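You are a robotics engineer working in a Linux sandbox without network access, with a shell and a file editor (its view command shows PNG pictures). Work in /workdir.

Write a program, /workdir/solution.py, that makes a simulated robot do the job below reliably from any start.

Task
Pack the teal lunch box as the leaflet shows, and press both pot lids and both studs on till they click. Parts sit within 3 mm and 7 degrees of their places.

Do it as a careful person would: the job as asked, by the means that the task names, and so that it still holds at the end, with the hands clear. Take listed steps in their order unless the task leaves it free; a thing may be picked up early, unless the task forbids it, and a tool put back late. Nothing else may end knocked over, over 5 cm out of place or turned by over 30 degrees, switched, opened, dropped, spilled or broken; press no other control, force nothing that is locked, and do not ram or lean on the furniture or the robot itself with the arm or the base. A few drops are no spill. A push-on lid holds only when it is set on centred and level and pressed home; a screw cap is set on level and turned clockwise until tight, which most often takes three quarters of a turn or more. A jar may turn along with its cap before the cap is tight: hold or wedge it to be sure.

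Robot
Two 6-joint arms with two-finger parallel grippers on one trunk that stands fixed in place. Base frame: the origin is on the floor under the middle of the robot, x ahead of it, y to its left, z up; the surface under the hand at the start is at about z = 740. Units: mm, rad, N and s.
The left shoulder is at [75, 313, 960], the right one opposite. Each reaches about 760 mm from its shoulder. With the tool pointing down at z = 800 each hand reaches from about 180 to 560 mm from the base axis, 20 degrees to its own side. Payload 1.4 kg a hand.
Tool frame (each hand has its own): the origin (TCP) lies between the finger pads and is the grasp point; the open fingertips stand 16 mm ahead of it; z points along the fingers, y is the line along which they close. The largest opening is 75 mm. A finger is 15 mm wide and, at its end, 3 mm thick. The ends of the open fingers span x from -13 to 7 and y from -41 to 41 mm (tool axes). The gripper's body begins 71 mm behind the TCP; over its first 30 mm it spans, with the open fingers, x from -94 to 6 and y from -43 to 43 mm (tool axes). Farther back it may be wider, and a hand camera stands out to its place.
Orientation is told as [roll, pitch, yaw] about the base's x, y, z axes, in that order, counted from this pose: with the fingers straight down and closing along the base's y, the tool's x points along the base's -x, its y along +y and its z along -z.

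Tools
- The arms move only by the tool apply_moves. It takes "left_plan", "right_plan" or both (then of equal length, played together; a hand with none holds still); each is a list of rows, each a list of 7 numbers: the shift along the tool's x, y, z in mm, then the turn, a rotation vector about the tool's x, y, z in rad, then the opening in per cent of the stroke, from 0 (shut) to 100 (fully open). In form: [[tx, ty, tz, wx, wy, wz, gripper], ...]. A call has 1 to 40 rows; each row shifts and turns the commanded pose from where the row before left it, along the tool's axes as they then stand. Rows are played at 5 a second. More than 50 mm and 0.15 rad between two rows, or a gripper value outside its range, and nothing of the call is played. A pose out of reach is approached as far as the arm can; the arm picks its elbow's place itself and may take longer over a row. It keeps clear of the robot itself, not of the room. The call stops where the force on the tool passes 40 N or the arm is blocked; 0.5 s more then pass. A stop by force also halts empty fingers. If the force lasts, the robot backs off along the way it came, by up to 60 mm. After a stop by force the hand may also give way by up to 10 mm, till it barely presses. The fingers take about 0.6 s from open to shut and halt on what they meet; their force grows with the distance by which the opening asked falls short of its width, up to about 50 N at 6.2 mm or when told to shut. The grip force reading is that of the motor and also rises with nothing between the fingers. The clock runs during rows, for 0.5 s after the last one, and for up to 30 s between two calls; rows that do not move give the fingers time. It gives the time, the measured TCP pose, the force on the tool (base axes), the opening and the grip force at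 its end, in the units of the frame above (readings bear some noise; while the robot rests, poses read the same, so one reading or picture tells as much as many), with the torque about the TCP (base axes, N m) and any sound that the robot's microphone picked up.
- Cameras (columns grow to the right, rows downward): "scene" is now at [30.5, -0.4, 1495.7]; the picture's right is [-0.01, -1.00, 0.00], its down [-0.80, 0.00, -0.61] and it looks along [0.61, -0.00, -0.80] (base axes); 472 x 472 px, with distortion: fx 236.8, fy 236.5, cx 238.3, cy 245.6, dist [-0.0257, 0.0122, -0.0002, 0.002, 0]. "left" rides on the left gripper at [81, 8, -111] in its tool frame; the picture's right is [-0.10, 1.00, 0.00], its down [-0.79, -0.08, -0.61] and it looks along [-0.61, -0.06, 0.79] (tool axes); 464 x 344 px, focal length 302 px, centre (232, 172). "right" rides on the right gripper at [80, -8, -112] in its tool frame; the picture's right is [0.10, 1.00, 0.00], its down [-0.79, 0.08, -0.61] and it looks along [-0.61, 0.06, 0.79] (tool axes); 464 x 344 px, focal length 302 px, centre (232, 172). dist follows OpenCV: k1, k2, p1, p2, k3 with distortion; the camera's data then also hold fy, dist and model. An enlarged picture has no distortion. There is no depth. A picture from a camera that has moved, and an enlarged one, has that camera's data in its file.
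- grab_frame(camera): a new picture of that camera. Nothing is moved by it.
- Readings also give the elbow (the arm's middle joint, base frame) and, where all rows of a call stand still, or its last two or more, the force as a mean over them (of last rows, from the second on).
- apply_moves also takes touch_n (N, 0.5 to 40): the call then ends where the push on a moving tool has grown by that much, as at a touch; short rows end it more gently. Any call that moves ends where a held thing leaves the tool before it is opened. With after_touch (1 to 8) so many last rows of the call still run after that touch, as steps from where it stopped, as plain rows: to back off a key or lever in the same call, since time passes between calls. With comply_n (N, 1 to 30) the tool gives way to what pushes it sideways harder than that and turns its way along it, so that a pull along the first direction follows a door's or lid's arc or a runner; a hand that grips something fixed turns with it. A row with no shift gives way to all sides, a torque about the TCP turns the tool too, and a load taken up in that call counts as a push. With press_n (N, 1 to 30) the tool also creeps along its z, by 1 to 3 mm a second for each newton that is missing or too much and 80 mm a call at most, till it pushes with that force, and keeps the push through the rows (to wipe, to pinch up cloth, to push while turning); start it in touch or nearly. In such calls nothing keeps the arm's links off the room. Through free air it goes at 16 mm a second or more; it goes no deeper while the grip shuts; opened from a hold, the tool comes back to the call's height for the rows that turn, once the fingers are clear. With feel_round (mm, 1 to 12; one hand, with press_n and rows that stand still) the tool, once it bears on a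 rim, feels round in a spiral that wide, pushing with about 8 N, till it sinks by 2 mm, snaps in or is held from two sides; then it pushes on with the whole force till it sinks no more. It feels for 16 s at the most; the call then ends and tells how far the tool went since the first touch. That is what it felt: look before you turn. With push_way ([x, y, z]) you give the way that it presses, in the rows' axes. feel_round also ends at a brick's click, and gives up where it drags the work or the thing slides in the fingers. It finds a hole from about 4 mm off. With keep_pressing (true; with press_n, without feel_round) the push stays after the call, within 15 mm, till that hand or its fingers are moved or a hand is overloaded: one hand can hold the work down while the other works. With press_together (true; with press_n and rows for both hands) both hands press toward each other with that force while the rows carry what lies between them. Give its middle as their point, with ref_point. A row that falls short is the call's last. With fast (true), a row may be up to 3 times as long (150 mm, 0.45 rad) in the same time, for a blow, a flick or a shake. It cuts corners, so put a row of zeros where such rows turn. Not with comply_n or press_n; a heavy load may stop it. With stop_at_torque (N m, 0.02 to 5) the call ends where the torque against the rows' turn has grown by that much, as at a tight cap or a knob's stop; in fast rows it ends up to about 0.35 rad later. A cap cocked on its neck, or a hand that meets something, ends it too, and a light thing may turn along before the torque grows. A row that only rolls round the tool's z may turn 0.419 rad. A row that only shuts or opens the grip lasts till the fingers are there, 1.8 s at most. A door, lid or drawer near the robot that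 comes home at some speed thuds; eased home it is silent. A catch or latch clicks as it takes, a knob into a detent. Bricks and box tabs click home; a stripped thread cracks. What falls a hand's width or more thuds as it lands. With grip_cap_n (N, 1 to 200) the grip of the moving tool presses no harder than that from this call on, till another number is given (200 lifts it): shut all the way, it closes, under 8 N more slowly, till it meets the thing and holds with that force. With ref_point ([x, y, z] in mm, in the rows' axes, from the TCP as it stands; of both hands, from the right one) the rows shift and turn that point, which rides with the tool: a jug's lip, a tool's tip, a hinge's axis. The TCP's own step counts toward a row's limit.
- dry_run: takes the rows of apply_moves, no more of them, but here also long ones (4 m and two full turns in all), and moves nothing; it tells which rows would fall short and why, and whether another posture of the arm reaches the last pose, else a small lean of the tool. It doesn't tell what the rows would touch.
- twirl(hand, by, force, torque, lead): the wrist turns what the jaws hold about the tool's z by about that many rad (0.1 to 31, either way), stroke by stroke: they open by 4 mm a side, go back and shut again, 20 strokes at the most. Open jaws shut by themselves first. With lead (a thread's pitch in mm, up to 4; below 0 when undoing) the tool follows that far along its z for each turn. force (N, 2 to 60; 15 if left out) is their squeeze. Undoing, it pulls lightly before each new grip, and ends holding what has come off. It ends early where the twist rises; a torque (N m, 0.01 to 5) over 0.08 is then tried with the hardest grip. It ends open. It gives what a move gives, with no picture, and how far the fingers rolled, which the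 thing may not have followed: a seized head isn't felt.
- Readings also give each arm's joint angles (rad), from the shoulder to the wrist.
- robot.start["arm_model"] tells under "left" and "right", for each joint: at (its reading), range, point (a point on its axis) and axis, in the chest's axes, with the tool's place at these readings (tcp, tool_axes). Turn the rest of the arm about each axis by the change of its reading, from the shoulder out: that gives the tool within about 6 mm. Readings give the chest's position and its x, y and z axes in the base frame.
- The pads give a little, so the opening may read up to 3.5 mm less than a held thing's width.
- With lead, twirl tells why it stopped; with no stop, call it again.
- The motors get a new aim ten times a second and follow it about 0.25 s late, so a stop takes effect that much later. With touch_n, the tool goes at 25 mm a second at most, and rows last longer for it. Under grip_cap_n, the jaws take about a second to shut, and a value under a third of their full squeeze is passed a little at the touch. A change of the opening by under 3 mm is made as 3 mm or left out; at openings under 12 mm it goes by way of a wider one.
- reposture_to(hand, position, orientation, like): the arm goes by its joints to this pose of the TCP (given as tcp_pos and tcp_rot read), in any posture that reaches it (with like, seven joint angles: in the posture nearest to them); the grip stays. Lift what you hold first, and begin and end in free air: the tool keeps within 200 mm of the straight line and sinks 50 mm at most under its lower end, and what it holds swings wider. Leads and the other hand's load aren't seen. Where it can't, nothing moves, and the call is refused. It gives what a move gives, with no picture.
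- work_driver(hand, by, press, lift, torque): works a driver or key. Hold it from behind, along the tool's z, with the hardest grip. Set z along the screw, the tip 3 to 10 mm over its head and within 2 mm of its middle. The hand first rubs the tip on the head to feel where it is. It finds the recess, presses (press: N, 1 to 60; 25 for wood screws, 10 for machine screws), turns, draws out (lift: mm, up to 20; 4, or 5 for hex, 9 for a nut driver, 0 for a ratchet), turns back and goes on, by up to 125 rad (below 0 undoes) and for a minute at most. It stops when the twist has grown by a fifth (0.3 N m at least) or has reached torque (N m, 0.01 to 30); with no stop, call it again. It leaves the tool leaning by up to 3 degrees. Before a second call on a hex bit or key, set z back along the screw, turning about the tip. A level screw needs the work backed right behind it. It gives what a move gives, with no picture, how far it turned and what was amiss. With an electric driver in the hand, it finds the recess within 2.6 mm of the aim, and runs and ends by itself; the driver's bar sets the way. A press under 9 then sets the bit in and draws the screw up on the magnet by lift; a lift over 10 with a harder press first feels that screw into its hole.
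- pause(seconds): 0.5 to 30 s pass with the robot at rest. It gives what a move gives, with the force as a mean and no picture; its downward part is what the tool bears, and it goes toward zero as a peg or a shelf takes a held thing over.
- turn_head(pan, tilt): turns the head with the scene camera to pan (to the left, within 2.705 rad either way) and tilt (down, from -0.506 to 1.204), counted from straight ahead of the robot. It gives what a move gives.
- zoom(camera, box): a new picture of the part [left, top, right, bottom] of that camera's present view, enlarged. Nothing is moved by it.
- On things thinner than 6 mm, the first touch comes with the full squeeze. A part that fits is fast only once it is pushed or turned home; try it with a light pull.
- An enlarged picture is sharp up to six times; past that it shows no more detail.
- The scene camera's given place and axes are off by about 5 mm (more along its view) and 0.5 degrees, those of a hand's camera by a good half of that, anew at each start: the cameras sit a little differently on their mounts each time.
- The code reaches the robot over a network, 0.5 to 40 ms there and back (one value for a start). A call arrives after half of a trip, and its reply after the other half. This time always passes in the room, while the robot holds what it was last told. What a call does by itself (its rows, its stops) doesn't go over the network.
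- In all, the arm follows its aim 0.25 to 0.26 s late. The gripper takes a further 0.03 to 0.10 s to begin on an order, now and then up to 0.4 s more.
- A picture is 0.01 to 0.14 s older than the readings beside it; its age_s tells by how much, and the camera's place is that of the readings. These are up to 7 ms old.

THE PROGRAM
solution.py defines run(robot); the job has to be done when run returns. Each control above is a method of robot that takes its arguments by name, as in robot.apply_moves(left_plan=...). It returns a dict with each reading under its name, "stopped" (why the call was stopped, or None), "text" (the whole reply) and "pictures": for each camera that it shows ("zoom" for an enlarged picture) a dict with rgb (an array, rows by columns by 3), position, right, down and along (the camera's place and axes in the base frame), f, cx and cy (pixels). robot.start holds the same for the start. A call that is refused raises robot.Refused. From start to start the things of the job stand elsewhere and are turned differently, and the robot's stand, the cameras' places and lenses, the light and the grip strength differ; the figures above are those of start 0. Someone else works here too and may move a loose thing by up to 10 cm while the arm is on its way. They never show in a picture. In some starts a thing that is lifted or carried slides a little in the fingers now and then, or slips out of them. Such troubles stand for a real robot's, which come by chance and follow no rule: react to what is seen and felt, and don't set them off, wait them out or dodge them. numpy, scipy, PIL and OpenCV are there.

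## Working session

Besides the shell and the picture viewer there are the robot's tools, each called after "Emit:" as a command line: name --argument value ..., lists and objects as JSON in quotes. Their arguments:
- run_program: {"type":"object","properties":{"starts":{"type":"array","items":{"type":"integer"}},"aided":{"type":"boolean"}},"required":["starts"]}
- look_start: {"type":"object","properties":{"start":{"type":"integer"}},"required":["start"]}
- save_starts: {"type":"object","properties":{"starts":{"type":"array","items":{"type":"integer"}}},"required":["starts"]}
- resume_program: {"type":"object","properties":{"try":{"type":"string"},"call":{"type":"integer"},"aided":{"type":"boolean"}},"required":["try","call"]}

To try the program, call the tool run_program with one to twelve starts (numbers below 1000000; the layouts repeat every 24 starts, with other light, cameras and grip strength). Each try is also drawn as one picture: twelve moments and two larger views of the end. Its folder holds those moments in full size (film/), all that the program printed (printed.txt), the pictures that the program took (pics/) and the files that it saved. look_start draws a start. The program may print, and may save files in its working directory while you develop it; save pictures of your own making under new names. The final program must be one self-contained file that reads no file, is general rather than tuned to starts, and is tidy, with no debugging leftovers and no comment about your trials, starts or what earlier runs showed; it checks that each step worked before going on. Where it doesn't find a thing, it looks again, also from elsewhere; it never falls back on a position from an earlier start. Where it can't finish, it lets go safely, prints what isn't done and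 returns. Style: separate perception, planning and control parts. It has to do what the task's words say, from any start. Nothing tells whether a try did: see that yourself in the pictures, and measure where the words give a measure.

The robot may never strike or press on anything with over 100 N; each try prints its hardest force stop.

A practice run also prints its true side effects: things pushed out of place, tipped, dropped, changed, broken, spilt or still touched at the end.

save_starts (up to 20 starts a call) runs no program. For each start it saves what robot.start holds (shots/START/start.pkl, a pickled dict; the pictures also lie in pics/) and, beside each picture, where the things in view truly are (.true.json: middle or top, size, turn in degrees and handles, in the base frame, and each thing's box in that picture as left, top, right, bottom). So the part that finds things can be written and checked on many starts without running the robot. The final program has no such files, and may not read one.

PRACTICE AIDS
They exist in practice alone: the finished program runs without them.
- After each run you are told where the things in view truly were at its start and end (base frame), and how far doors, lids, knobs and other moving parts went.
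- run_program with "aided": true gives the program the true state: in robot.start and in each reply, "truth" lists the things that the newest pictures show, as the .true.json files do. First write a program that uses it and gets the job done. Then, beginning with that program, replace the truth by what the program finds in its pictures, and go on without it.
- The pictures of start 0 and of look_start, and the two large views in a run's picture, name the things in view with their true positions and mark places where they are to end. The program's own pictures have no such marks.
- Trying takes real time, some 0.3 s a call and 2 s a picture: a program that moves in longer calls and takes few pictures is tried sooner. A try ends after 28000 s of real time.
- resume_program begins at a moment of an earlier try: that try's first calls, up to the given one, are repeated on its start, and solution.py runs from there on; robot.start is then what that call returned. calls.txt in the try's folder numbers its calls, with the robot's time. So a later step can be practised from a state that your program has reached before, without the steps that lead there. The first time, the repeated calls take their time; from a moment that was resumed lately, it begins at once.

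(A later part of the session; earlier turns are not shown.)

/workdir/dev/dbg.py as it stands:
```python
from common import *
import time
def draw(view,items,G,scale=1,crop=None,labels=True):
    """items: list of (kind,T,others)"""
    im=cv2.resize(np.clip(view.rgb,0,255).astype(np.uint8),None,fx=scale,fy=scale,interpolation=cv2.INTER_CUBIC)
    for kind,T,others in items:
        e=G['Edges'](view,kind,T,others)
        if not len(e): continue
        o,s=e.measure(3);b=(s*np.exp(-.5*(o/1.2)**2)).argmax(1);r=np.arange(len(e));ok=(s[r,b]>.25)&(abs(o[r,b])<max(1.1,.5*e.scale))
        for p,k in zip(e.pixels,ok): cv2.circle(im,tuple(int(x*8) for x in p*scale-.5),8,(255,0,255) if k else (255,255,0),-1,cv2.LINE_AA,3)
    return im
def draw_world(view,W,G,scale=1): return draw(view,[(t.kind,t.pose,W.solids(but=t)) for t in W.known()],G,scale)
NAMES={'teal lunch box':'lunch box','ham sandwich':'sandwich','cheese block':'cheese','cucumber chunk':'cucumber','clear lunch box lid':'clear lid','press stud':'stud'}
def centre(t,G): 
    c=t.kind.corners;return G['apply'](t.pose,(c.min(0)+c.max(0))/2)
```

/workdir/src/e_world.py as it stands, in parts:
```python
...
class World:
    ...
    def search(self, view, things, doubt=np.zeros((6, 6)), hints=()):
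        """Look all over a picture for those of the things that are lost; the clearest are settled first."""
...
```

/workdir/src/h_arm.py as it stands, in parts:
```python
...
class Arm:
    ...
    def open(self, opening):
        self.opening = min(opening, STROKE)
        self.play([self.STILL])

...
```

Emit:
run_program --starts '[29,6,7,10]' --aided true

```text
start 29: the program ran to its end; ended at 655 s after 528 calls; force stops 0; side effects: none; picture: runs/023_start29/film.png
truly, at the start (base frame, mm): teal lunch box middle [504.0, 16.0, 765.0], turned -93.0 degrees; ice pack middle [686.0, 464.0, 749.0], turned 120.0 degrees; divider middle [546.0, 215.0, 775.0], turned -90.0 degrees; divider middle [581.0, 215.0, 775.0], turned -90.0 degrees; divider middle [616.0, 215.0, 775.0], turned -90.0 degrees; ham sandwich middle [428.0, 459.0, 773.0], turned -73.0 degrees; ham sandwich middle [383.0, 338.0, 768.0], turned 99.0 degrees; cheese block middle [343.0, 226.0, 762.0], turned -141.0 degrees; flapjack middle [458.0, 207.0, 771.0], turned -90.0 degrees; cucumber chunk middle [665.0, 282.0, 766.0], turned -115.0 degrees; red pot middle [542.0, 375.0, 771.0], turned -90.0 degrees; yellow pot middle [542.0, 293.0, 771.0], turned -90.0 degrees; clear lunch box lid middle [566.0, -303.0, 778.0], turned -90.0 degrees; red pot lid middle [452.0, -188.0, 756.0], turned -90.0 degrees; yellow pot lid middle [362.0, -55.0, 746.0], turned 87.0 degrees; press stud middle [358.0, -330.0, 750.0], turned -25.0 degrees
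truly, at the end (base frame, mm): teal lunch box middle [504.0, 16.0, 765.0], turned -93.0 degrees; ice pack middle [506.0, 48.0, 769.0], turned 177.0 degrees; divider middle [509.0, 90.0, 769.0], turned -93.0 degrees; divider middle [528.0, 4.0, 769.0], turned -93.0 degrees; divider middle [480.0, 8.0, 769.0], turned -92.0 degrees; ham sandwich middle [545.0, 88.0, 767.0], turned -3.0 degrees; ham sandwich middle [471.0, 93.0, 767.0], turned -3.0 degrees; cheese block middle [456.0, 9.0, 766.0], turned -93.0 degrees; flapjack middle [551.0, 5.0, 765.0], turned -93.0 degrees; cucumber chunk middle [503.0, 6.0, 766.0], turned 85.0 degrees; red pot middle [466.0, -56.0, 765.0], turned -81.0 degrees; yellow pot middle [535.0, -60.0, 765.0], turned -72.0 degrees; clear lunch box lid middle [505.0, 16.0, 802.0], turned -93.0 degrees; red pot lid middle [466.0, -56.0, 783.0], turned -134.0 degrees; yellow pot lid middle [535.0, -60.0, 783.0], turned -5.0 degrees; press stud middle [511.0, 138.0, 788.0], turned 79.0 degrees

start 6: the program ran to its end; ended at 611 s after 493 calls; force stops 0; side effects: none; picture: runs/023_start6/film.png
truly, at the start (base frame, mm): teal lunch box middle [470.0, 63.0, 765.0], turned -86.0 degrees; ice pack middle [635.0, 453.0, 765.0], turned -84.0 degrees; divider middle [496.0, 265.0, 775.0], turned -90.0 degrees; divider middle [531.0, 265.0, 775.0], turned -90.0 degrees; divider middle [566.0, 265.0, 775.0], turned -90.0 degrees; ham sandwich middle [251.0, 435.0, 763.0], turned 55.0 degrees; ham sandwich middle [301.0, 253.0, 763.0], turned 98.0 degrees; cheese block middle [224.0, 308.0, 762.0], turned -31.0 degrees; flapjack middle [408.0, 257.0, 771.0], turned -90.0 degrees; cucumber chunk middle [422.0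, 409.0, 772.0], turned -47.0 degrees; red pot middle [422.0, 521.0, 771.0], turned 167.0 degrees; yellow pot middle [492.0, 343.0, 771.0], turned -90.0 degrees; clear lunch box lid middle [516.0, -253.0, 778.0], turned -90.0 degrees; red pot lid middle [402.0, -138.0, 756.0], turned -90.0 degrees; yellow pot lid middle [212.0, -276.0, 746.0], turned -82.0 degrees; press stud middle [397.0, -226.0, 760.0], turned 145.0 degrees
truly, at the end (base frame, mm): teal lunch box middle [471.0, 64.0, 765.0], turned -86.0 degrees; ice pack middle [469.0, 97.0, 769.0], turned -176.0 degrees; divider middle [495.0, 56.0, 769.0], turned -86.0 degrees; divider middle [465.0, 138.0, 769.0], turned -86.0 degrees; divider middle [441.0, 51.0, 769.0], turned -86.0 degrees; ham sandwich middle [502.0, 142.0, 767.0], turned -86.0 degrees; ham sandwich middle [429.0, 136.0, 767.0], turned 94.0 degrees; cheese block middle [423.0, 51.0, 766.0], turned -86.0 degrees; flapjack middle [519.0, 57.0, 765.0], turned -86.0 degrees; cucumber chunk middle [470.0, 54.0, 766.0], turned 36.0 degrees; red pot middle [441.0, -13.0, 765.0], turned -62.0 degrees; yellow pot middle [511.0, -9.0, 765.0], turned 105.0 degrees; clear lunch box lid middle [471.0, 63.0, 802.0], turned -86.0 degrees; red pot lid middle [441.0, -13.0, 783.0], turned 124.0 degrees; yellow pot lid middle [511.0, -9.0, 783.0], turned -95.0 degrees; press stud middle [462.0, 185.0, 788.0], turned 104.0 degrees

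start 7: the program ran to its end; ended at 683 s after 603 calls; force stops 0; side effects: none; picture: runs/023_start7/film.png
truly, at the start (base frame, mm): teal lunch box middle [515.0, 112.0, 765.0], turned -90.0 degrees; ice pack middle [684.0, 435.0, 765.0], turned 74.0 degrees; divider middle [546.0, 315.0, 775.0], turned -90.0 degrees; divider middle [581.0, 315.0, 775.0], turned -90.0 degrees; divider middle [616.0, 315.0, 775.0], turned -90.0 degrees; ham sandwich middle [458.0, 545.0, 773.0], turned -90.0 degrees; ham sandwich middle [310.0, 148.0, 763.0], turned -104.0 degrees; cheese block middle [710.0, 291.0, 762.0], turned -82.0 degrees; flapjack middle [458.0, 307.0, 771.0], turned -90.0 degrees; cucumber chunk middle [438.0, 373.0, 772.0], turned 71.0 degrees; red pot middle [355.0, 510.0, 761.0], turned -107.0 degrees; yellow pot middle [542.0, 393.0, 771.0], turned -90.0 degrees; clear lunch box lid middle [566.0, -203.0, 778.0], turned -90.0 degrees; red pot lid middle [452.0, -88.0, 756.0], turned -90.0 degrees; yellow pot lid middle [245.0, -234.0, 746.0], turned -173.0 degrees; press stud middle [653.0, -15.0, 750.0], turned 130.0 degrees
truly, at the end (base frame, mm): teal lunch box middle [509.0, 113.0, 765.0], turned -90.0 degrees; ice pack middle [510.0, 145.0, 769.0], turned 0.0 degrees; divider middle [534.0, 104.0, 769.0], turned -90.0 degrees; divider middle [486.0, 104.0, 769.0], turned -90.0 degrees; divider middle [509.0, 188.0, 769.0], turned -90.0 degrees; ham sandwich middle [545.0, 188.0, 767.0], turned -90.0 degrees; ham sandwich middle [472.0, 188.0, 767.0], turned 0.0 degrees; cheese block middle [460.0, 104.0, 766.0], turned -90.0 degrees; flapjack middle [557.0, 105.0, 765.0], turned -90.0 degrees; cucumber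 chunk middle [509.0, 104.0, 766.0], turned 156.0 degrees; red pot middle [475.0, 39.0, 765.0], turned 9.0 degrees; yellow pot middle [545.0, 39.0, 765.0], turned -52.0 degrees; clear lunch box lid middle [510.0, 114.0, 802.0], turned -90.0 degrees; red pot lid middle [475.0, 39.0, 783.0], turned -166.0 degrees; yellow pot lid middle [545.0, 39.0, 783.0], turned -68.0 degrees; press stud middle [510.0, -9.0, 788.0], turned 161.0 degrees
Trying again: the left arm was stopped: stopped in row 9 (left hand): the held thing left the tool; the commanded pose is now the measured one

start 10: the program ran to its end; ended at 697 s after 592 calls; force stops 0; side effects: none; picture: runs/023_start10/film.png
truly, at the start (base frame, mm): teal lunch box middle [515.0, 12.0, 765.0], turned -90.0 degrees; ice pack middle [470.0, 464.0, 775.0], turned 96.0 degrees; divider middle [556.0, 215.0, 775.0], turned -91.0 degrees; divider middle [591.0, 214.0, 775.0], turned -91.0 degrees; divider middle [626.0, 213.0, 775.0], turned -91.0 degrees; ham sandwich middle [398.0, 372.0, 768.0], turned -28.0 degrees; ham sandwich middle [316.0, 131.0, 763.0], turned 165.0 degrees; cheese block middle [346.0, 270.0, 762.0], turned -99.0 degrees; flapjack middle [468.0, 209.0, 771.0], turned -91.0 degrees; cucumber chunk middle [528.0, 436.0, 772.0], turned -102.0 degrees; red pot middle [395.0, 496.0, 761.0], turned 122.0 degrees; yellow pot middle [554.0, 293.0, 771.0], turned -91.0 degrees; clear lunch box lid middle [566.0, -303.0, 778.0], turned -90.0 degrees; red pot lid middle [452.0, -188.0, 756.0], turned -90.0 degrees; yellow pot lid middle [425.0, -347.0, 756.0], turned -35.0 degrees; press stud middle [358.0, -124.0, 750.0], turned -70.0 degrees
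truly, at the end (base frame, mm): teal lunch box middle [516.0, 16.0, 765.0], turned -90.0 degrees; ice pack middle [516.0, 48.0, 769.0], turned 0.0 degrees; divider middle [515.0, 90.0, 769.0], turned -90.0 degrees; divider middle [540.0, 6.0, 769.0], turned -90.0 degrees; divider middle [492.0, 7.0, 769.0], turned -90.0 degrees; ham sandwich middle [479.0, 91.0, 767.0], turned -90.0 degrees; ham sandwich middle [553.0, 91.0, 767.0], turned 90.0 degrees; cheese block middle [469.0, 6.0, 766.0], turned -90.0 degrees; flapjack middle [563.0, 6.0, 765.0], turned -90.0 degrees; cucumber chunk middle [516.0, 6.0, 766.0], turned -37.0 degrees; red pot middle [481.0, -58.0, 765.0], turned 92.0 degrees; yellow pot middle [551.0, -58.0, 765.0], turned 132.0 degrees; clear lunch box lid middle [516.0, 17.0, 802.0], turned -90.0 degrees; red pot lid middle [481.0, -58.0, 783.0], turned -159.0 degrees; yellow pot lid middle [551.0, -58.0, 783.0], turned -122.0 degrees; press stud middle [516.0, 138.0, 788.0], turned -172.0 degrees
```

```bash
cd /workdir; dev/sum.sh 023_start29 023_start6 023_start7 023_start10
```

```text
#### 023_start29
{search [('lunbox', array([507.,   8., 734.])), ('fooboa', array([539., 320., 730.])), ('lidboa', array([ 531., -312.,  735.]))] cam3.9/0.3 lunbox:86d3} ## 0 divider @34: l w61 L14 ok(-0.3,0.8) ## 1 divider @61: l w61 L29 ok(0.8,0.1) ## 2 divider @87: l w61 L28 ok(-0.7,0.3) ## 3 ice pack @114: l w50 L53 s0/28 VIA slid#128[-4.1,0.2,9.2,-1.8,0.6,1.9] ## 3 ice pack @136: r w15 L45 X ok(-0.2,-0.6) ## 4 sandwich @166: l w52 L22 ok(-0.0,-0.1) ## 5 sandwich @194: l w52 L12 ok(-0.8,-0.5) ## 6 cheese @218: l w48 L15 ok(-0.1,-0.4) ## 7 cucumber @245: l w35 L45 s-8/0 VIA {search [('cuc', array([677., 276., 766.]))]} ## 7 cucumber @247: l w35 L36 VIA ##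 7 cucumber @266: l w35 L22 {search [('cuc', array([508.,   1., 766.]))]} ok(0.1,-1.4) ## 8 flapjack @286: l w48 L30 ok(-0.7,-1.0) ## 9 red pot @317: l w52 L23 ok(-0.8,0.2) ## 10 yellow pot @344: l w52 L37 ok(-0.1,-0.8) ## 11 red pot lid @372: r w58 L0 snapF15 ok(0.2,0.3) ## 12 yellow pot lid @399: r w58 L22 snapF12 ok(-0.2,0.1) ## review: | fla [-0.8 -0.9] | cuc [ 0.1 -1.4] | san0 [-0.  -0.1] | san1 [-0.8 -0.4] | che [-0.2 -0.4] ## 13 clear lid @426: r w69 L30 ok(-0.5,0.1) ## 14 stud @453: r w20 L0 VIA ## 14 stud @472: l w20 L0 slid#481[-0.1,-0.0,5.1,0.6,-20.2,0.4] slid#483[1.7,0.1,-7.2,-0.1,8.9,0.0] snapF26 ok(-0.2,0.2) ## 15 stud @502: r w20 L0 snapF16 ok(0.1,0.0) {time 654.5 cpu 57}
#### 023_start6
{search [('lunbox', array([476.,  58., 734.])), ('fooboa', array([487., 372., 734.])), ('lidboa', array([ 483., -259.,  737.]))] cam3.7/0.3 lunbox:84d4} ## 0 divider @33: l w61 L7 ok(-0.4,-0.1) ## 1 divider @59: l w61 L13 ok(-0.9,0.5) ## 2 divider @90: l w61 L20 X ok(-0.3,-0.1) ## 3 ice pack @119: l w15 L15 s20/0 ok(-0.6,0.7) ## 4 sandwich @148: l w52 L0 ok(-1.5,0.1) ## 5 sandwich @171: l w52 L8 ok(-0.9,0.2) ## 6 cheese @191: l w48 L15 VIA ## 6 cheese @208: l w48 L0 OFF(-0.9,-1.9) ## 6 cheese @231: l w48 L0 ok(-0.6,-0.3) ## 7 cucumber @251: l w35 L15 ok(-0.6,-1.0) ## 8 flapjack @274: l w48 L15 ok(-0.1,-0.1) ## 9 red pot @300: l w52 L1 ok(-0.5,0.7) ## 10 yellow pot @327: l w52 L22 ok(0.3,0.8) ## 11 red pot lid @354: r w58 L0 snapF14 ok(0.8,-0.2) ## 12 yellow pot lid @380: r w58 L30 snapF13 ok(-0.0,-0.4) ## review: | fla [-0.2  0. ] | cuc [-0.8 -0.8] | san0 [-1.   0.4] | san1 [-1.4  0.2] | che [-0.7 -0.2] ## 13 clear lid @411: r w69 L30 ok(-0.0,0.3) ## 14 stud @438: l w20 L38 snapF17 ok(-0.2,-0.1) ## 15 stud @464: r w20 L23 snapF18 ok(0.1,0.2) {time 610.6 cpu 54}
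#### 023_start7
{search [('lunbox', array([514., 116., 735.])), ('fooboa', array([529., 431., 736.])), ('lidboa', array([ 531., -199.,  736.]))] cam2.4/0.2 lunbox:85d2} ## 0 divider @34: l w61 L27 ok(-0.4,0.5) ## 1 divider @61: l w61 L14 ok(-0.8,0.5) ## 2 divider @86: l w61 L20 X X X X X X X insFAIL slid#122[1.8,0.0,-1.7,0.1,5.1,-0.2] ok(0.3,0.2) ## 3 ice pack @135: l w15 L45 s12/0 ok(0.1,1.0) ## 4 sandwich @160: l w52 L0 {TROUBLE the left arm was stopped: stopped in row 9 (left hand): the held thing left the tool; the commanded pose is now the measured one} heldFalse#172 heldFalse#174 {search [('san0', array([312., 132., 763.]))]} ## 4 sandwich @189: l w52 L0 ok(1.3,-0.4) ## 5 sandwich @215: l w52 L0 ok(-0.6,-0.3) ## 6 cheese @243: l w48 L45 ok(0.1,0.2) ## 7 cucumber @274: l w35 L15 ok(-0.8,-0.6) ## 8 flapjack @295: l w48 L23 ok(-0.9,-0.3) ## 9 red pot @326: l w52 L0 ok(-0.6,0.5) ## 10 yellow pot @351: l w52 L22 ok(-0.4,-0.5) ## 11 red pot lid @376: r w58 L22 snapF11 ok(0.2,0.0) ## 12 yellow pot lid @403: l w58 L30 snapF12 ok(0.0,0.4) ## review: | fla [-1.  -0.4] | cuc [-1.1 -0.5] | san0 [-0.7 -0.3] | san1 [-0.  -0.7] | che [-0.7 -0.8] ## 13 clear lid @430: r w69 L53 ok(-0.1,0.9) ## 14 stud @458: l w20 L45 snapF19 ok(-0.3,0.2) ## 15 stud @486: r w20 L45 s20/0 slid#498[0.2,1.7,-2.1,-4.4,-0.1,4.1] X X X X X X X insFAIL X X X X X X X insFAIL X X X X X X X insFAIL ## 15 stud @575: r w20 L30 snapF14 ok(0.2,0.2) {time 683.0 cpu 60}
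#### 023_start10
{search [('lunbox', array([515.,  12., 732.])), ('fooboa', array([542., 327., 734.])), ('lidboa', array([ 529., -304.,  733.]))] cam3.8/0.3 lunbox:87d3} ## 0 divider @34: l w61 L14 ok(-0.4,-0.0) ## 1 divider @60: l w61 L28 X ok(0.2,-0.0) ## 2 divider @92: l w61 L33 ok(-0.5,0.5) ## 3 ice pack @118: l w15 L15 ok(-0.5,-0.2) ## 4 sandwich @148: l w52 L15 {search [('san1', None)]} {search [('san1', array([243., 188., 763.]))]} ## 4 sandwich @152: l w52 L15 slid#161[0.2,0.0,-0.3,-0.3,-4.1,0.1] OFF(-2.2,0.4) ## 4 sandwich @182: l w52 L24 s4/-40 slid#198[1.8,-1.8,-2.4,0.2,-21.0,-2.0] ## 4 sandwich @209: l w52 L15 ok(-0.7,0.3) ## 5 sandwich @233: l w52 L14 ok(-0.8,-0.1) ## 6 cheese @257: l w48 L15 ok(0.5,1.1) ## 7 cucumber @289: l w35 L22 {search [('cuc', array([518.,   5., 766.]))]} ok(0.5,0.2) ## 8 flapjack @313: l w48 L37 ok(0.5,-0.0) ## 9 red pot @344: l w52 L22 ok(-0.6,0.1) ## 10 yellow pot @368: l w52 L38 ok(-0.6,-0.0) ## 11 red pot lid @395: r w58 L0 snapF10 ok(0.2,0.4) ## 12 yellow pot lid @422: r w58 L30 snapF10 ok(-0.0,0.2) ## review: | fla [ 0.3 -0.1] | cuc [0.4 0.3] | san0 [-0.9 -0. ] | san1 [-0.8  0.5] | che [0.4 1. ] ## 13 clear lid @448: r w69 L38 X X X X X X X insFAIL X X X X X X X insFAIL X ok(-0.2,0.6) ## 14 stud @527: l w20 L8 slid#540[-0.6,-0.3,6.1,0.6,-13.6,0.3] slid#542[2.6,0.2,-7.8,0.1,6.9,0.2] snapF12 ok(-0.2,0.3) ## 15 stud @559: r w20 L8 snapF18 ok(0.2,0.1) {time 696.6 cpu 63}
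```

```bash
cd /workdir; cat dev/tr.sh; sed -n '/^== 2 divider/,/^== 3/p;/^== 15 stud @486/,$p' runs/023_start7/trace.txt | cut -c1-520
```

```text
#!/bin/bash
# tr.sh RUN [width] [from-seat] : trace without looks that went well
awk -v s="== ${3:-0} " 'index($0,s)==1{p=1} p' /workdir/runs/$1/trace.txt | grep -v "^  File\|^     \|^$\|survey#\|lost: \[\]" | awk '!/look#/ || /False/ || /lunbox:[0-3]?[0-9]n[0-9][0-9]/' | grep -v "grip_cap_n\|settle x" | sed 's/cam[0-9./]* //; s/fooboa:[0-9nd]* *//; s/lidboa:[0-9nd]* *//' | cut -c1-${2:-260}
== 2 divider @86 t=103.7
  take div1 left at [583. 321. 775.] w61 lean20 skew0/0 cost1.1 
  look#88 l cam1.7/0.3 fooboa:82 div1:90 yelpot:90 icepac:89 che:93
   #91 110.9s {'grip_cap_n': 25.0} w 59.6 g 22.0 F [-4.5, -0.5, 0.2]  
  look#95 l held[True 92 [-1.2 -0.3 -1.5  0.5  0.8  0.1]] cam0.4/0.1 fooboa:85 yelpot:91 icepac:90 che:91d2 ERR[2.4 0.  0.9] tilt 4/3
  look#97 l held[True 94 [ 0.2  0.1 -0.3 -0.2  0.  -0.1]] cam0.2/0.2 lunbox:83 lidboa:53 fooboa:46n29 clelid:64 ERR[ 2.2 -0.7 -0.6] tilt 0/1
  look#100 l held[True 93 [ 0.1  0.  -0.2 -0.1 -0.1 -0. ]] cam0.1/0.0 lunbox:85 lidboa:59 fooboa:44n26 clelid:67 ERR[ 1.9 -0.4 -1. ] tilt 1/1
   insert 31>31.1(-0.0,0.7)F0 27>27.8(-0.6,0.6)F1 23>24.8(-0.5,0.2)F4 19>24.1(-0.4,0.0)F10 8>21.1(4.5,0.2)F21 X 24>22.6(4.3,-0.5)F-2 17>18.6(4.1,-0.4)F1 6>10.6(3.6,-0.7)F6 -2>7.1(3.5,-0.4)F17 X 10>9.6(3.9,-0.3)F0 -2>6.0(3.3,0.1)F13 X 9>9.8(4.4,0.1)F-2 -2>5.7(3.5,0.5)F12 X 9>8.8(3.5,-1.1)F-1 -2>5.1(2.6,-0.9)F13 X 8>8.8(3.8,-0.1)F0 -2>4.5(3.0,0.2)F12 X 7>6.9(2.8,-1.0)F1 -2>4.2(2.5,-0.6)F9 X -> False
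  look#122 l held[True 93 [ 1.8  0.  -1.7  0.1  5.1 -0.2]] cam1.2/0.2 lunbox:80d4 lidboa:71d2 fooboa:45n25 clelid:63 ERR[ 0.3  0.2 -0.3] tilt 5/6
   settle x3 miss 1.3/1.5
   insert 31>33.3(0.3,-1.3)F1 27>29.2(0.5,-1.4)F1 23>24.5(0.1,-1.6)F0 19>20.9(0.0,-1.4)F1 8>10.0(0.6,-0.8)F2 -2>0.4(0.5,-0.8)F0 -> True
  inspect#135 cam0.1/0.0 lunbox:89d2 lidboa:93d2 san0:82 fooboa:65 div1:84d2 fla:73 stu0:85 che:96d2 ERR[0.2 0.1 0.1] tilt 0/0
  sits True [ 0.3  0.2 -0.1  0.4 -0.1 -0.3]
== 3 ice pack @135 t=152.1
== 15 stud @486 t=550.0
  take stu0 right at [654. -10. 749.] w20 lean45 skew20/0 cost11.3 
  look#488 r cam0.8/0.1 lunbox:45n61 lidboa:91 stu0:92
   #493 561.3s {'grip_cap_n': 40.0} w 19.8 g 35.1 F [-4.8, -2.0, 0.7]  
  look#498 r held[True 69/89 [ 0.2  1.7 -2.1 -4.4 -0.1  4.1]] cam0.6/0.1 lunbox:28n81 lidboa:91d2 ERR[-1.8  0.6  2.5] tilt 10/2
  look#500 r held[True 89 [ 0.3 -0.1 -0.4 -1.2  1.1  1.4]] cam1.4/0.3 lunbox:45n219 ERR[-0.5  0.3  0.6] tilt 2/8
  look#504 r held[True 89 [ 0.2 -0.1 -0.2 -0.7 -0.1  0.4]] cam0.5/0.0 lunbox:42n174 lidboa:82d2 ERR[ 0.2  0.1 -0.9] tilt 1/5
   insert 7>8.8(0.3,-0.2)F1 3>7.7(0.0,0.5)F2 -1>6.9(-0.7,2.0)F8 X 10>9.3(-0.5,2.6)F-2 3>7.9(-0.8,2.5)F4 -1>6.8(-0.8,2.7)F6 X 10>10.3(-1.3,1.0)F-1 3>7.3(-1.1,0.9)F2 -1>6.1(-1.3,1.3)F6 X 9>9.5(-2.6,2.4)F-3 2>7.6(-2.9,2.0)F5 -2>6.8(-3.2,2.4)F7 X 10>10.1(-0.7,1.1)F-2 3>7.3(-0.1,0.8)F1 -1>6.1(-0.8,1.3)F5 X 9>10.0(-0.8,2.6)F-0 2>8.1(-1.3,2.9)F4 X 11>10.9(-1.0,-0.6)F-1 4>8.8(-1.0,-0.3)F1 0>7.2(-1.6,-0.4)F5 X -> False
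  look#527 r held[True 78 [ 0.   0.  -0.  -0.3 -0.3  0.3]] cam0.2/0.0 lunbox:42n161 lidboa:85 (1.1s) ERR[0.3 1.  0.9] tilt 1/5
   insert 9>11.4(-1.4,0.3)F-1 5>9.5(-1.0,0.5)F1 1>6.3(-0.7,0.8)F1 -2>5.6(-0.7,0.7)F5 X 9>11.2(0.4,2.1)F-2 2>8.0(-0.0,2.4)F3 X 11>13.2(-1.3,-0.5)F-1 4>9.5(-2.2,-1.1)F1 X 13>13.8(-2.9,0.7)F-2 6>11.2(-2.3,0.6)F1 X 14>15.6(0.4,-0.1)F-2 7>12.8(0.7,-0.5)F1 X 16>16.9(-1.1,1.0)F-1 9>13.9(-1.3,1.7)F0 5>10.6(-1.7,1.6)F0 X 14>14.4(-0.1,-3.7)F-2 7>11.1(-0.5,-3.6)F1 3>8.1(0.2,-3.4)F1 -1>7.2(-0.6,-2.7)F6 X -> False
  look#549 r held[True 82 [ 0.2 -0.3 -0.1 -0.2 -0.1  0. ]] cam0.1/0.0 lunbox:41n160 lidboa:85 ERR[1.2 0.5 0.4] tilt 0/4
   insert 10>13.3(-0.8,-0.8)F-0 6>12.3(-0.4,-0.3)F2 X 15>17.5(0.9,1.0)F-2 8>13.3(0.6,1.9)F1 4>10.3(0.5,2.2)F1 X 13>15.4(-1.4,-2.5)F0 6>12.5(-1.9,-2.9)F1 X 16>16.2(-3.3,-0.5)F-1 9>13.8(-3.1,-0.5)F1 5>10.0(-2.1,-0.4)F1 1>7.2(-2.6,-0.3)F4 X 10>12.1(1.2,-1.8)F-2 3>8.9(1.3,-1.8)F2 X 12>14.0(-1.8,1.5)F0 5>11.0(-1.4,1.2)F0 X 14>14.5(-0.5,-5.8)F-2 7>12.8(0.1,-6.0)F1 X -> False
  stopover [330.  -2. 750.] 
  look#569 r held[True 87 [ 0.   0.2  0.1 -0.6  0.7  0.5]] cam1.9/0.3 lunbox:68 lidboa:41n31 ERR[ 2.  -0.1  0.5] tilt 1/4
  inspect#575 cam0.0/0.0 lunbox:60 lidboa:94 stu0:89d2 ERR[-0.4 -0.5  0.1] tilt 0/0
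== 15 stud @575 t=648.7
  take stu0 right at [328.  -3. 750.] w20 lean30 skew0/0 cost1.6 
  look#577 r cam0.7/0.1 lunbox:67 stu0:92 lidboa:51
   #580 657.8s {'grip_cap_n': 40.0} w 19.3 g 34.8 F [-0.4, -0.7, 0.7]  
  look#584 r held[True 83 [ 0.1  0.   0.3 -0.   0.5 -0. ]] cam0.1/0.1 lunbox:39n21 lidboa:51 ERR[0.6 0.4 0.2] tilt 1/0
  look#586 r held[True 84 [-0.   0.   0.  -0.   0.2  0. ]] cam0.3/0.2 lunbox:45n206 ERR[ 1.5  1.1 -0.3] tilt 0/1
  look#590 r held[True 82 [ 0.2  0.1 -0.2 -0.1  0.1  0.1]] cam0.0/0.0 lunbox:39n142 ERR[ 1.3  0.5 -0.5] tilt 0/1
   insert 10>9.7(-0.8,-0.1)F0 6>7.4(0.3,-0.3)F1 2>3.5(0.3,-0.1)F1 -2>-0.5(0.3,0.0)F2 -> True
   press -4>0.5(0.3,0.2)F6 -8>-0.6(-0.3,1.2)F9
   #598 675.2s {} w 19.3 g 34.9 F [-1.6, -3.8, 13.7]  heard: snap -12>-2.6(-0.5,1.0)F14 1>0.1(0.1,1.0)F-2 -> True
  inspect#603 cam0.0/0.0 lunbox:60 lidboa:93 fooboa:70 stu0:87 ERR[-0.5 -0.3  0. ] tilt 0/0
  sits True [ 0.2  0.2  0.1 -0.1 -0.1  0. ]
time 683.0 cpu 60
```

```bash
cd /workdir; sed -n '/^== 4 sandwich @148/,/^== 5/p;/^== 13 /,/^== 15/p' runs/023_start10/trace.txt | cut -c1-420
```

```text
== 4 sandwich @148 t=175.9
  take san1 left at [320. 132. 763.] w52 lean15 skew0/0 cost2.2 
  look#150 l cam0.3/0.1 san1:0n161 che:90
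   search [('san1', None)]
  look#152 l cam0.6/0.2 che:73 fooboa:66 fla:74
   search [('san1', array([243., 188., 763.]))]
== 4 sandwich @152 t=182.4
  take san1 left at [243. 188. 763.] w52 lean15 skew0/0 cost2.2 
  look#154 l cam1.9/0.5 san1:82 fooboa:73
   #157 191.3s {'grip_cap_n': 3.5} w 45.5 g 5.2 F [0.9, -0.9, -0.3]  
  look#161 l held[True 71 [ 0.2  0.  -0.3 -0.3 -4.1  0.1]] cam0.0/0.0  ERR[-0.4  1.2 -0.1] tilt 4/0
  look#163 l held[True 64/72 [ 0.1  0.  -0.3  0.1 -0.3  0. ]] cam1.4/0.3 lunbox:78 fooboa:79 ERR[-0.5 -0.3  1.7] tilt 1/4
  look#166 l held[True 72 [-0.3  0.1  0.1  0.   1.1 -0.2]] cam0.5/0.2 lunbox:76 fooboa:40n24 ERR[-0.2 -0.1  1.8] tilt 1/4
   place
  look#170 l cam0.1/0.1 lunbox:78 ERR[-0.4 -0.3  2. ] tilt 0/4
  look#172 l cam0.1/0.1 lunbox:83 ERR[ 0.5 -0.1  1.4] tilt 0/2
  look#174 l cam0.2/0.0 lunbox:80 ERR[-0.1 -0.9  2. ] tilt 0/2
  look#176 l cam0.5/0.0 lunbox:75d2 ERR[-0.6 -1.   2.2] tilt 0/1
  look#178 l cam0.1/0.0 lunbox:76 ERR[-0.7 -0.8  2.1] tilt 0/0
   -> True lag [-0.3  0.4  2. ]
  inspect#182 cam0.0/0.0 lunbox:77 fooboa:80 san1:74 ERR[0.3 0.7 0.2] tilt 1/0
  sits False [-2.2  0.4  0.   1.4 -0.3 -0.1]
== 4 sandwich @182 t=213.5
  take san1 left at [556.  91. 767.] w52 lean24 skew4/-40 cost30.6 
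  look#184 l cam2.0/0.3 lunbox:70 fooboa:64 san1:74
   settle x3 miss 1.2/2.0
   settle x4 miss 4.2/1.5
   #193 228.0s {'grip_cap_n': 3.5} w 61.0 g 1.9 F [-5.6, 1.9, 2.5]  
  look#198 l held[True 44/61 [  1.8  -1.8  -2.4   0.2 -21.   -2. ]] cam0.5/0.1 lunbox:67 fooboa:71 ERR[2.5 2.3 0.2] tilt 20/21
  stopover [330.   2. 763.] 
  look#200 l held[True 57/60 [ 0.1 -0.1  0.  -0.3 -0.5  0.1]] cam0.3/0.1 stu1:87 fooboa:60 ERR[ 0.3  3.9 -0.5] tilt 3/3
   settle x4 miss 2.0/2.0
  inspect#209 cam0.1/0.0 lunbox:76d2 san1:72d2 stu1:84 ERR[-0.3  0.2  0.2] tilt 0/0
== 4 sandwich @209 t=247.3
  take san1 left at [332.   1. 763.] w52 lean15 skew0/0 cost2.2 
  look#211 l cam1.1/0.1 san1:72 stu1:91
   #215 258.9s {'grip_cap_n': 3.5} w 47.8 g 1.4 F [0.8, 0.0, 0.1]  
  look#219 l held[True 63/64 [-1.1 -0.  -0.7 -0.1 -4.  -0.1]] cam0.1/0.0 stu1:92 ERR[ 0.2 -0.   1.3] tilt 4/0
  look#221 l held[True 65/78 [ 0.   0.  -0.1  0.2 -0.5 -0. ]] cam1.0/0.4 lunbox:63 fooboa:83d2 ERR[-1.1  0.8  2. ] tilt 1/4
  look#225 l held[True 75 [-0.4  0.   0.2  0.3  1.2 -0.3]] cam0.6/0.2 lunbox:67 fooboa:50n16 ERR[-1.3  0.5  2. ] tilt 1/4
   place
  look#229 l cam0.7/0.2 lunbox:70 ERR[-0.4 -0.6  2.4] tilt 1/3
   -> True lag [-0.4 -0.3  3.3]
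  inspect#233 cam0.0/0.0 lunbox:70 fooboa:69 san1:74 ERR[0.2 0.1 0.2] tilt 1/0
  sits True [-0.7  0.3  0.1  1.5 -0.2 -0.3]
== 5 sandwich @233 t=282.8
== 13 clear lid @448 t=528.6
  take clelid right at [ 569. -304.  800.] w69 lean38 skew0/0 cost1.3 
  look#450 r cam0.7/0.2 lidboa:48n49 clelid:81
   #456 539.1s {'grip_cap_n': 45.0} w 69.5 g 49.9 F [-0.6, -0.3, 0.0]  
  look#460 r held[True 84 [-0.8  0.  -0.3  0.1 -1.  -0.2]] cam0.6/0.3 lidboa:61 ERR[-1.9 -0.5  1.6] tilt 0/1
  look#462 r held[True 79 [ 0.1 -0.1 -0.  -0.3 -0.3 -0.1]] cam0.4/0.1 lunbox:58 lidboa:51 fooboa:44n36 ERR[-1.   0.5  0.4] tilt 0/1
  look#465 r held[True 74 [ 0.  -0.  -0.  -0.  -0.1 -0. ]] cam0.2/0.1 lunbox:58 lidboa:45n13 fooboa:4n29 (1.1s) ERR[-1.8 -0.7  0.9] tilt 0/2
   insert 17>18.4(2.1,1.7)F4 13>17.0(2.8,1.5)F6 9>14.6(4.4,1.0)F7 X 18>17.7(2.3,0.5)F-1 11>12.8(1.8,0.8)F1 7>7.5(1.4,1.7)F-1 3>5.4(2.3,0.8)F5 -2>4.8(2.7,0.6)F7 X 8>7.0(3.5,-1.0)F-2 -2>4.4(3.8,-1.0)F9 X 8>7.3(3.8,-0.7)F-1 -2>3.9(3.7,-0.4)F7 X 7>7.5(3.3,-0.5)F-2 -2>4.6(2.6,0.3)F7 X 8>7.0(2.5,1.2)F-0 -2>4.2(3.0,1.0)F8 X 7>8.4(3.8,0.4)F-1 -2>4.4(3.8,0.1)F8 X -> False
  look#487 r held[True 80 [ 0.3 -0.  -0.4 -0.3  2.7  0.2]] cam0.5/0.1 lunbox:57d2 lidboa:9n13 fooboa:5n29 ERR[-2.5 -0.3  1.4] tilt 2/5
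   settle x4 miss 0.9/1.5
   insert 17>17.9(-0.5,-0.7)F-2 13>16.8(0.5,-0.6)F1 9>15.4(1.1,0.6)F4 X 18>17.9(0.5,0.7)F-3 12>16.2(0.1,1.0)F4 8>14.8(1.8,0.6)F6 X 18>18.8(2.9,0.0)F-1 11>15.1(2.5,-0.5)F1 7>14.0(3.1,-0.5)F8 X 17>16.1(2.9,-0.9)F-2 10>14.6(2.1,-0.3)F4 6>13.1(3.5,-1.4)F5 X 16>19.9(4.6,1.2)F-2 9>14.1(4.2,2.0)F4 5>13.1(4.5,1.8)F7 X 16>17.2(2.0,-0.5)F-2 9>12.9(0.8,-0.2)F1 5>10.5(1.5,-0.9)F1 -2>5.0(2.2,-0.4)F5 X 8>10.6(3.8,-1.3)F-1 -2>5.9(3
  look#514 r held[True 80 [ 0.1  0.  -0.2  0.1  2.3  0.3]] cam0.2/0.0 lunbox:54 lidboa:0n12 fooboa:33n27 (1.1s) ERR[-1.2  0.1  1. ] tilt 2/5
   insert 17>16.5(0.1,-0.0)F-2 13>16.0(0.7,0.7)F3 9>14.9(1.4,1.5)F4 X 18>17.4(-0.5,1.0)F-3 11>15.3(-1.1,1.0)F1 7>11.2(-0.8,1.2)F1 3>6.6(-0.9,1.1)F0 -2>3.4(0.2,1.3)F4 -> True
  inspect#527 cam0.0/0.0 lunbox:52 clelid:81 fooboa:66 ERR[-0.3  0.2  0.2] tilt 0/0
  sits True [-0.2  0.6  0.1  0.3  0.2  0.1]
== 14 stud @527 t=612.8
  take stu1 left at [ 360. -125.  750.] w20 lean8 skew0/0 cost1.1 
  look#529 l cam0.8/0.2 lidboa:80d2 stu1:93d2
   settle x3 miss 1.2/1.5
   #536 628.3s {'grip_cap_n': 40.0} w 19.5 g 38.4 F [0.9, -0.6, 1.7]  
  look#540 l held[True 50/79 [ -0.6  -0.3   6.1   0.6 -13.6   0.3]] cam0.3/0.1 lidboa:72 ERR[-0.6  0.2 -5.7] tilt 14/1
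  look#542 l held[True 60/84 [ 2.6  0.2 -7.8  0.1  6.9  0.2]] cam0.6/0.1 lunbox:48n408 fooboa:78 (1.0s) ERR[-0.3 -1.2  2.9] tilt 6/12
  look#546 l held[True 80 [-0.1 -0.  -0.  -0.1  0.7 -0. ]] cam0.3/0.1 lunbox:42n398 fooboa:58 ERR[-1.2 -1.3  1.8] tilt 1/7
   insert 10>11.7(-0.3,0.0)F1 6>7.4(-1.1,-0.9)F1 2>4.8(-1.0,-1.1)F1 -2>0.5(-0.9,-0.7)F1 -> True
   press -4>2.1(-1.4,-2.5)F8 -8>0.9(-1.4,-2.6)F10
   #554 651.6s {} w 19.5 g 37.9 F [-2.6, 3.1, 12.4]  heard: snap -12>-0.2(-1.6,-3.4)F12 1>2.5(-0.8,-3.6)F1 -> True
  inspect#559 cam0.0/0.0 lunbox:57 fooboa:69 stu1:83d3 ERR[-0.2  0.3  0.1] tilt 0/0
  sits True [-0.2  0.3  0.1 -0.1  0.3  0. ]
== 15 stud @559 t=658.9
```

```bash
cd /workdir; cat > dev/tilts.py <<'E'
import re,sys,glob,collections
D=collections.defaultdict(list)
for f in sorted(sum((glob.glob(f'/workdir/runs/{p}*/trace.txt') for p in sys.argv[1:]),[])):
    L=open(f).read().split('\n');k=None
    for l in L:
        if l.startswith('  take'): m=re.search(r'take (\D+)\d? (l|r).* lean(\d+) skew(\S+)',l);k=m;first=True
        elif 'held[True' in l and k and first and 'ERR' in l:
            first=False
            if k[4]!='0/0': continue
            v=[float(x) for x in re.findall(r'-?\d+\.\d*',re.search(r'held\[True \S+ \[(.*?)\]',l)[1])]
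            t=re.search(r'tilt (\d+)/(\d+)',l);tt=int(t[2])%90;tt=min(tt,90-tt)
            D[k[1]].append(f'L{k[3]}:{v[4]:+.0f}({t[1]}/{tt})')
for k,v in D.items(): print(k,' '.join(v))
E
python3 dev/tilts.py 018 020 021 023; cd dev; export OMP_NUM_THREADS=1; python3 rp.py 023_start10 161 540 542 465 s=2 c=2
```

```text
div L3:-1(3/3) L14:-1(1/0) L18:+0(3/3) L14:+1(3/3) L19:+0(2/3) L27:+1(4/4) L27:-1(1/3) L12:-0(3/3) L19:+1(4/4) L14:+1(3/3) L35:+0(3/4) L32:+2(3/3) L14:+1(3/3) L28:+2(4/3) L33:+2(5/3) L14:+2(3/3) L29:+2(4/3) L28:+2(3/3) L7:+2(4/3) L13:-2(1/3) L20:+1(4/3) L27:+1(4/3) L14:+2(4/3) L20:+1(4/3)
san L8:+0(0/0) L30:-0(0/0) L1:+0(0/0) L6:-4(4/3) L0:-0(0/0) L0:+0(0/0) L0:+0(1/0) L38:-11(24/27) L38:+0(1/0) L23:+1(0/0) L24:+2(0/0) L19:+0(12/12) L15:-4(4/0) L15:-4(4/0) L14:+2(13/13) L22:+0(0/0) L12:+1(11/11) L0:-0(0/0) L8:+1(1/0) L0:-0(0/0) L0:+0(0/0)
che L7:+0(0/0) L30:+0(1/0) L30:+0(1/0) L37:-0(0/0) L0:+0(0/0) L23:-1(2/0) L15:+0(0/0) L15:-1(1/0) L15:-0(0/0) L0:-0(0/0) L0:+0(0/0) L45:+0(1/1)
cuc L38:-1(2/0) L15:-0(1/0) L38:+0(0/0) L30:-0(0/0) L22:-1(1/0) L36:+1(19/19) L22:-1(1/0) L15:-0(1/0) L15:-1(1/0)
fla L15:-0(0/0) L15:-0(0/0) L23:-1(0/0) L37:-1(0/1) L37:-0(0/0) L30:+0(1/0) L15:-1(0/0) L23:-1(0/1)
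redpot L37:-1(1/1) L1:+0(1/0) L1:+0(1/0) L29:-0(0/0) L22:-1(1/0) L23:-0(0/0) L1:-0(1/0) L0:+0(1/0)
yelpot L0:-1(1/0) L22:-0(0/0) L22:-1(1/0) L37:-1(1/0) L38:-2(2/0) L37:-2(1/0) L22:+3(2/0) L22:-2(1/0)
redpotlid L0:-2(2/0) L23:-0(1/0) L0:-1(2/0) L0:-2(2/0) L0:-1(1/0) L0:-1(1/0) L0:-1(1/0) L22:-1(1/1)
yelpotlid L9:-1(16/16) L30:-0(0/0) L23:-0(1/0) L7:+0(1/0) L30:-0(2/2) L22:-0(0/0) L30:-1(0/1) L30:-0(0/0)
stu L30:-0(0/0) L0:-0(0/0) L0:-0(0/0) L45:+1(1/0) L7:-1(1/0) L53:-0(2/1) L0:-0(0/0) L30:-0(0/1) L8:-14(14/1) L8:-0(0/0) L0:+0(0/0) L0:-20(20/0) L0:+0(0/0) L38:+0(1/0) L23:+0(1/0) L45:-0(1/0) L30:+0(1/0)
clelid L53:-1(1/1) L30:+0(0/1) L23:+0(0/1) L38:-1(0/1) L30:-0(0/1) L30:-0(0/1) L53:-0(1/1)
icepac L15:-0(0/1) L23:-1(1/0) L15:-1(1/0) L45:+0(1/0)
```

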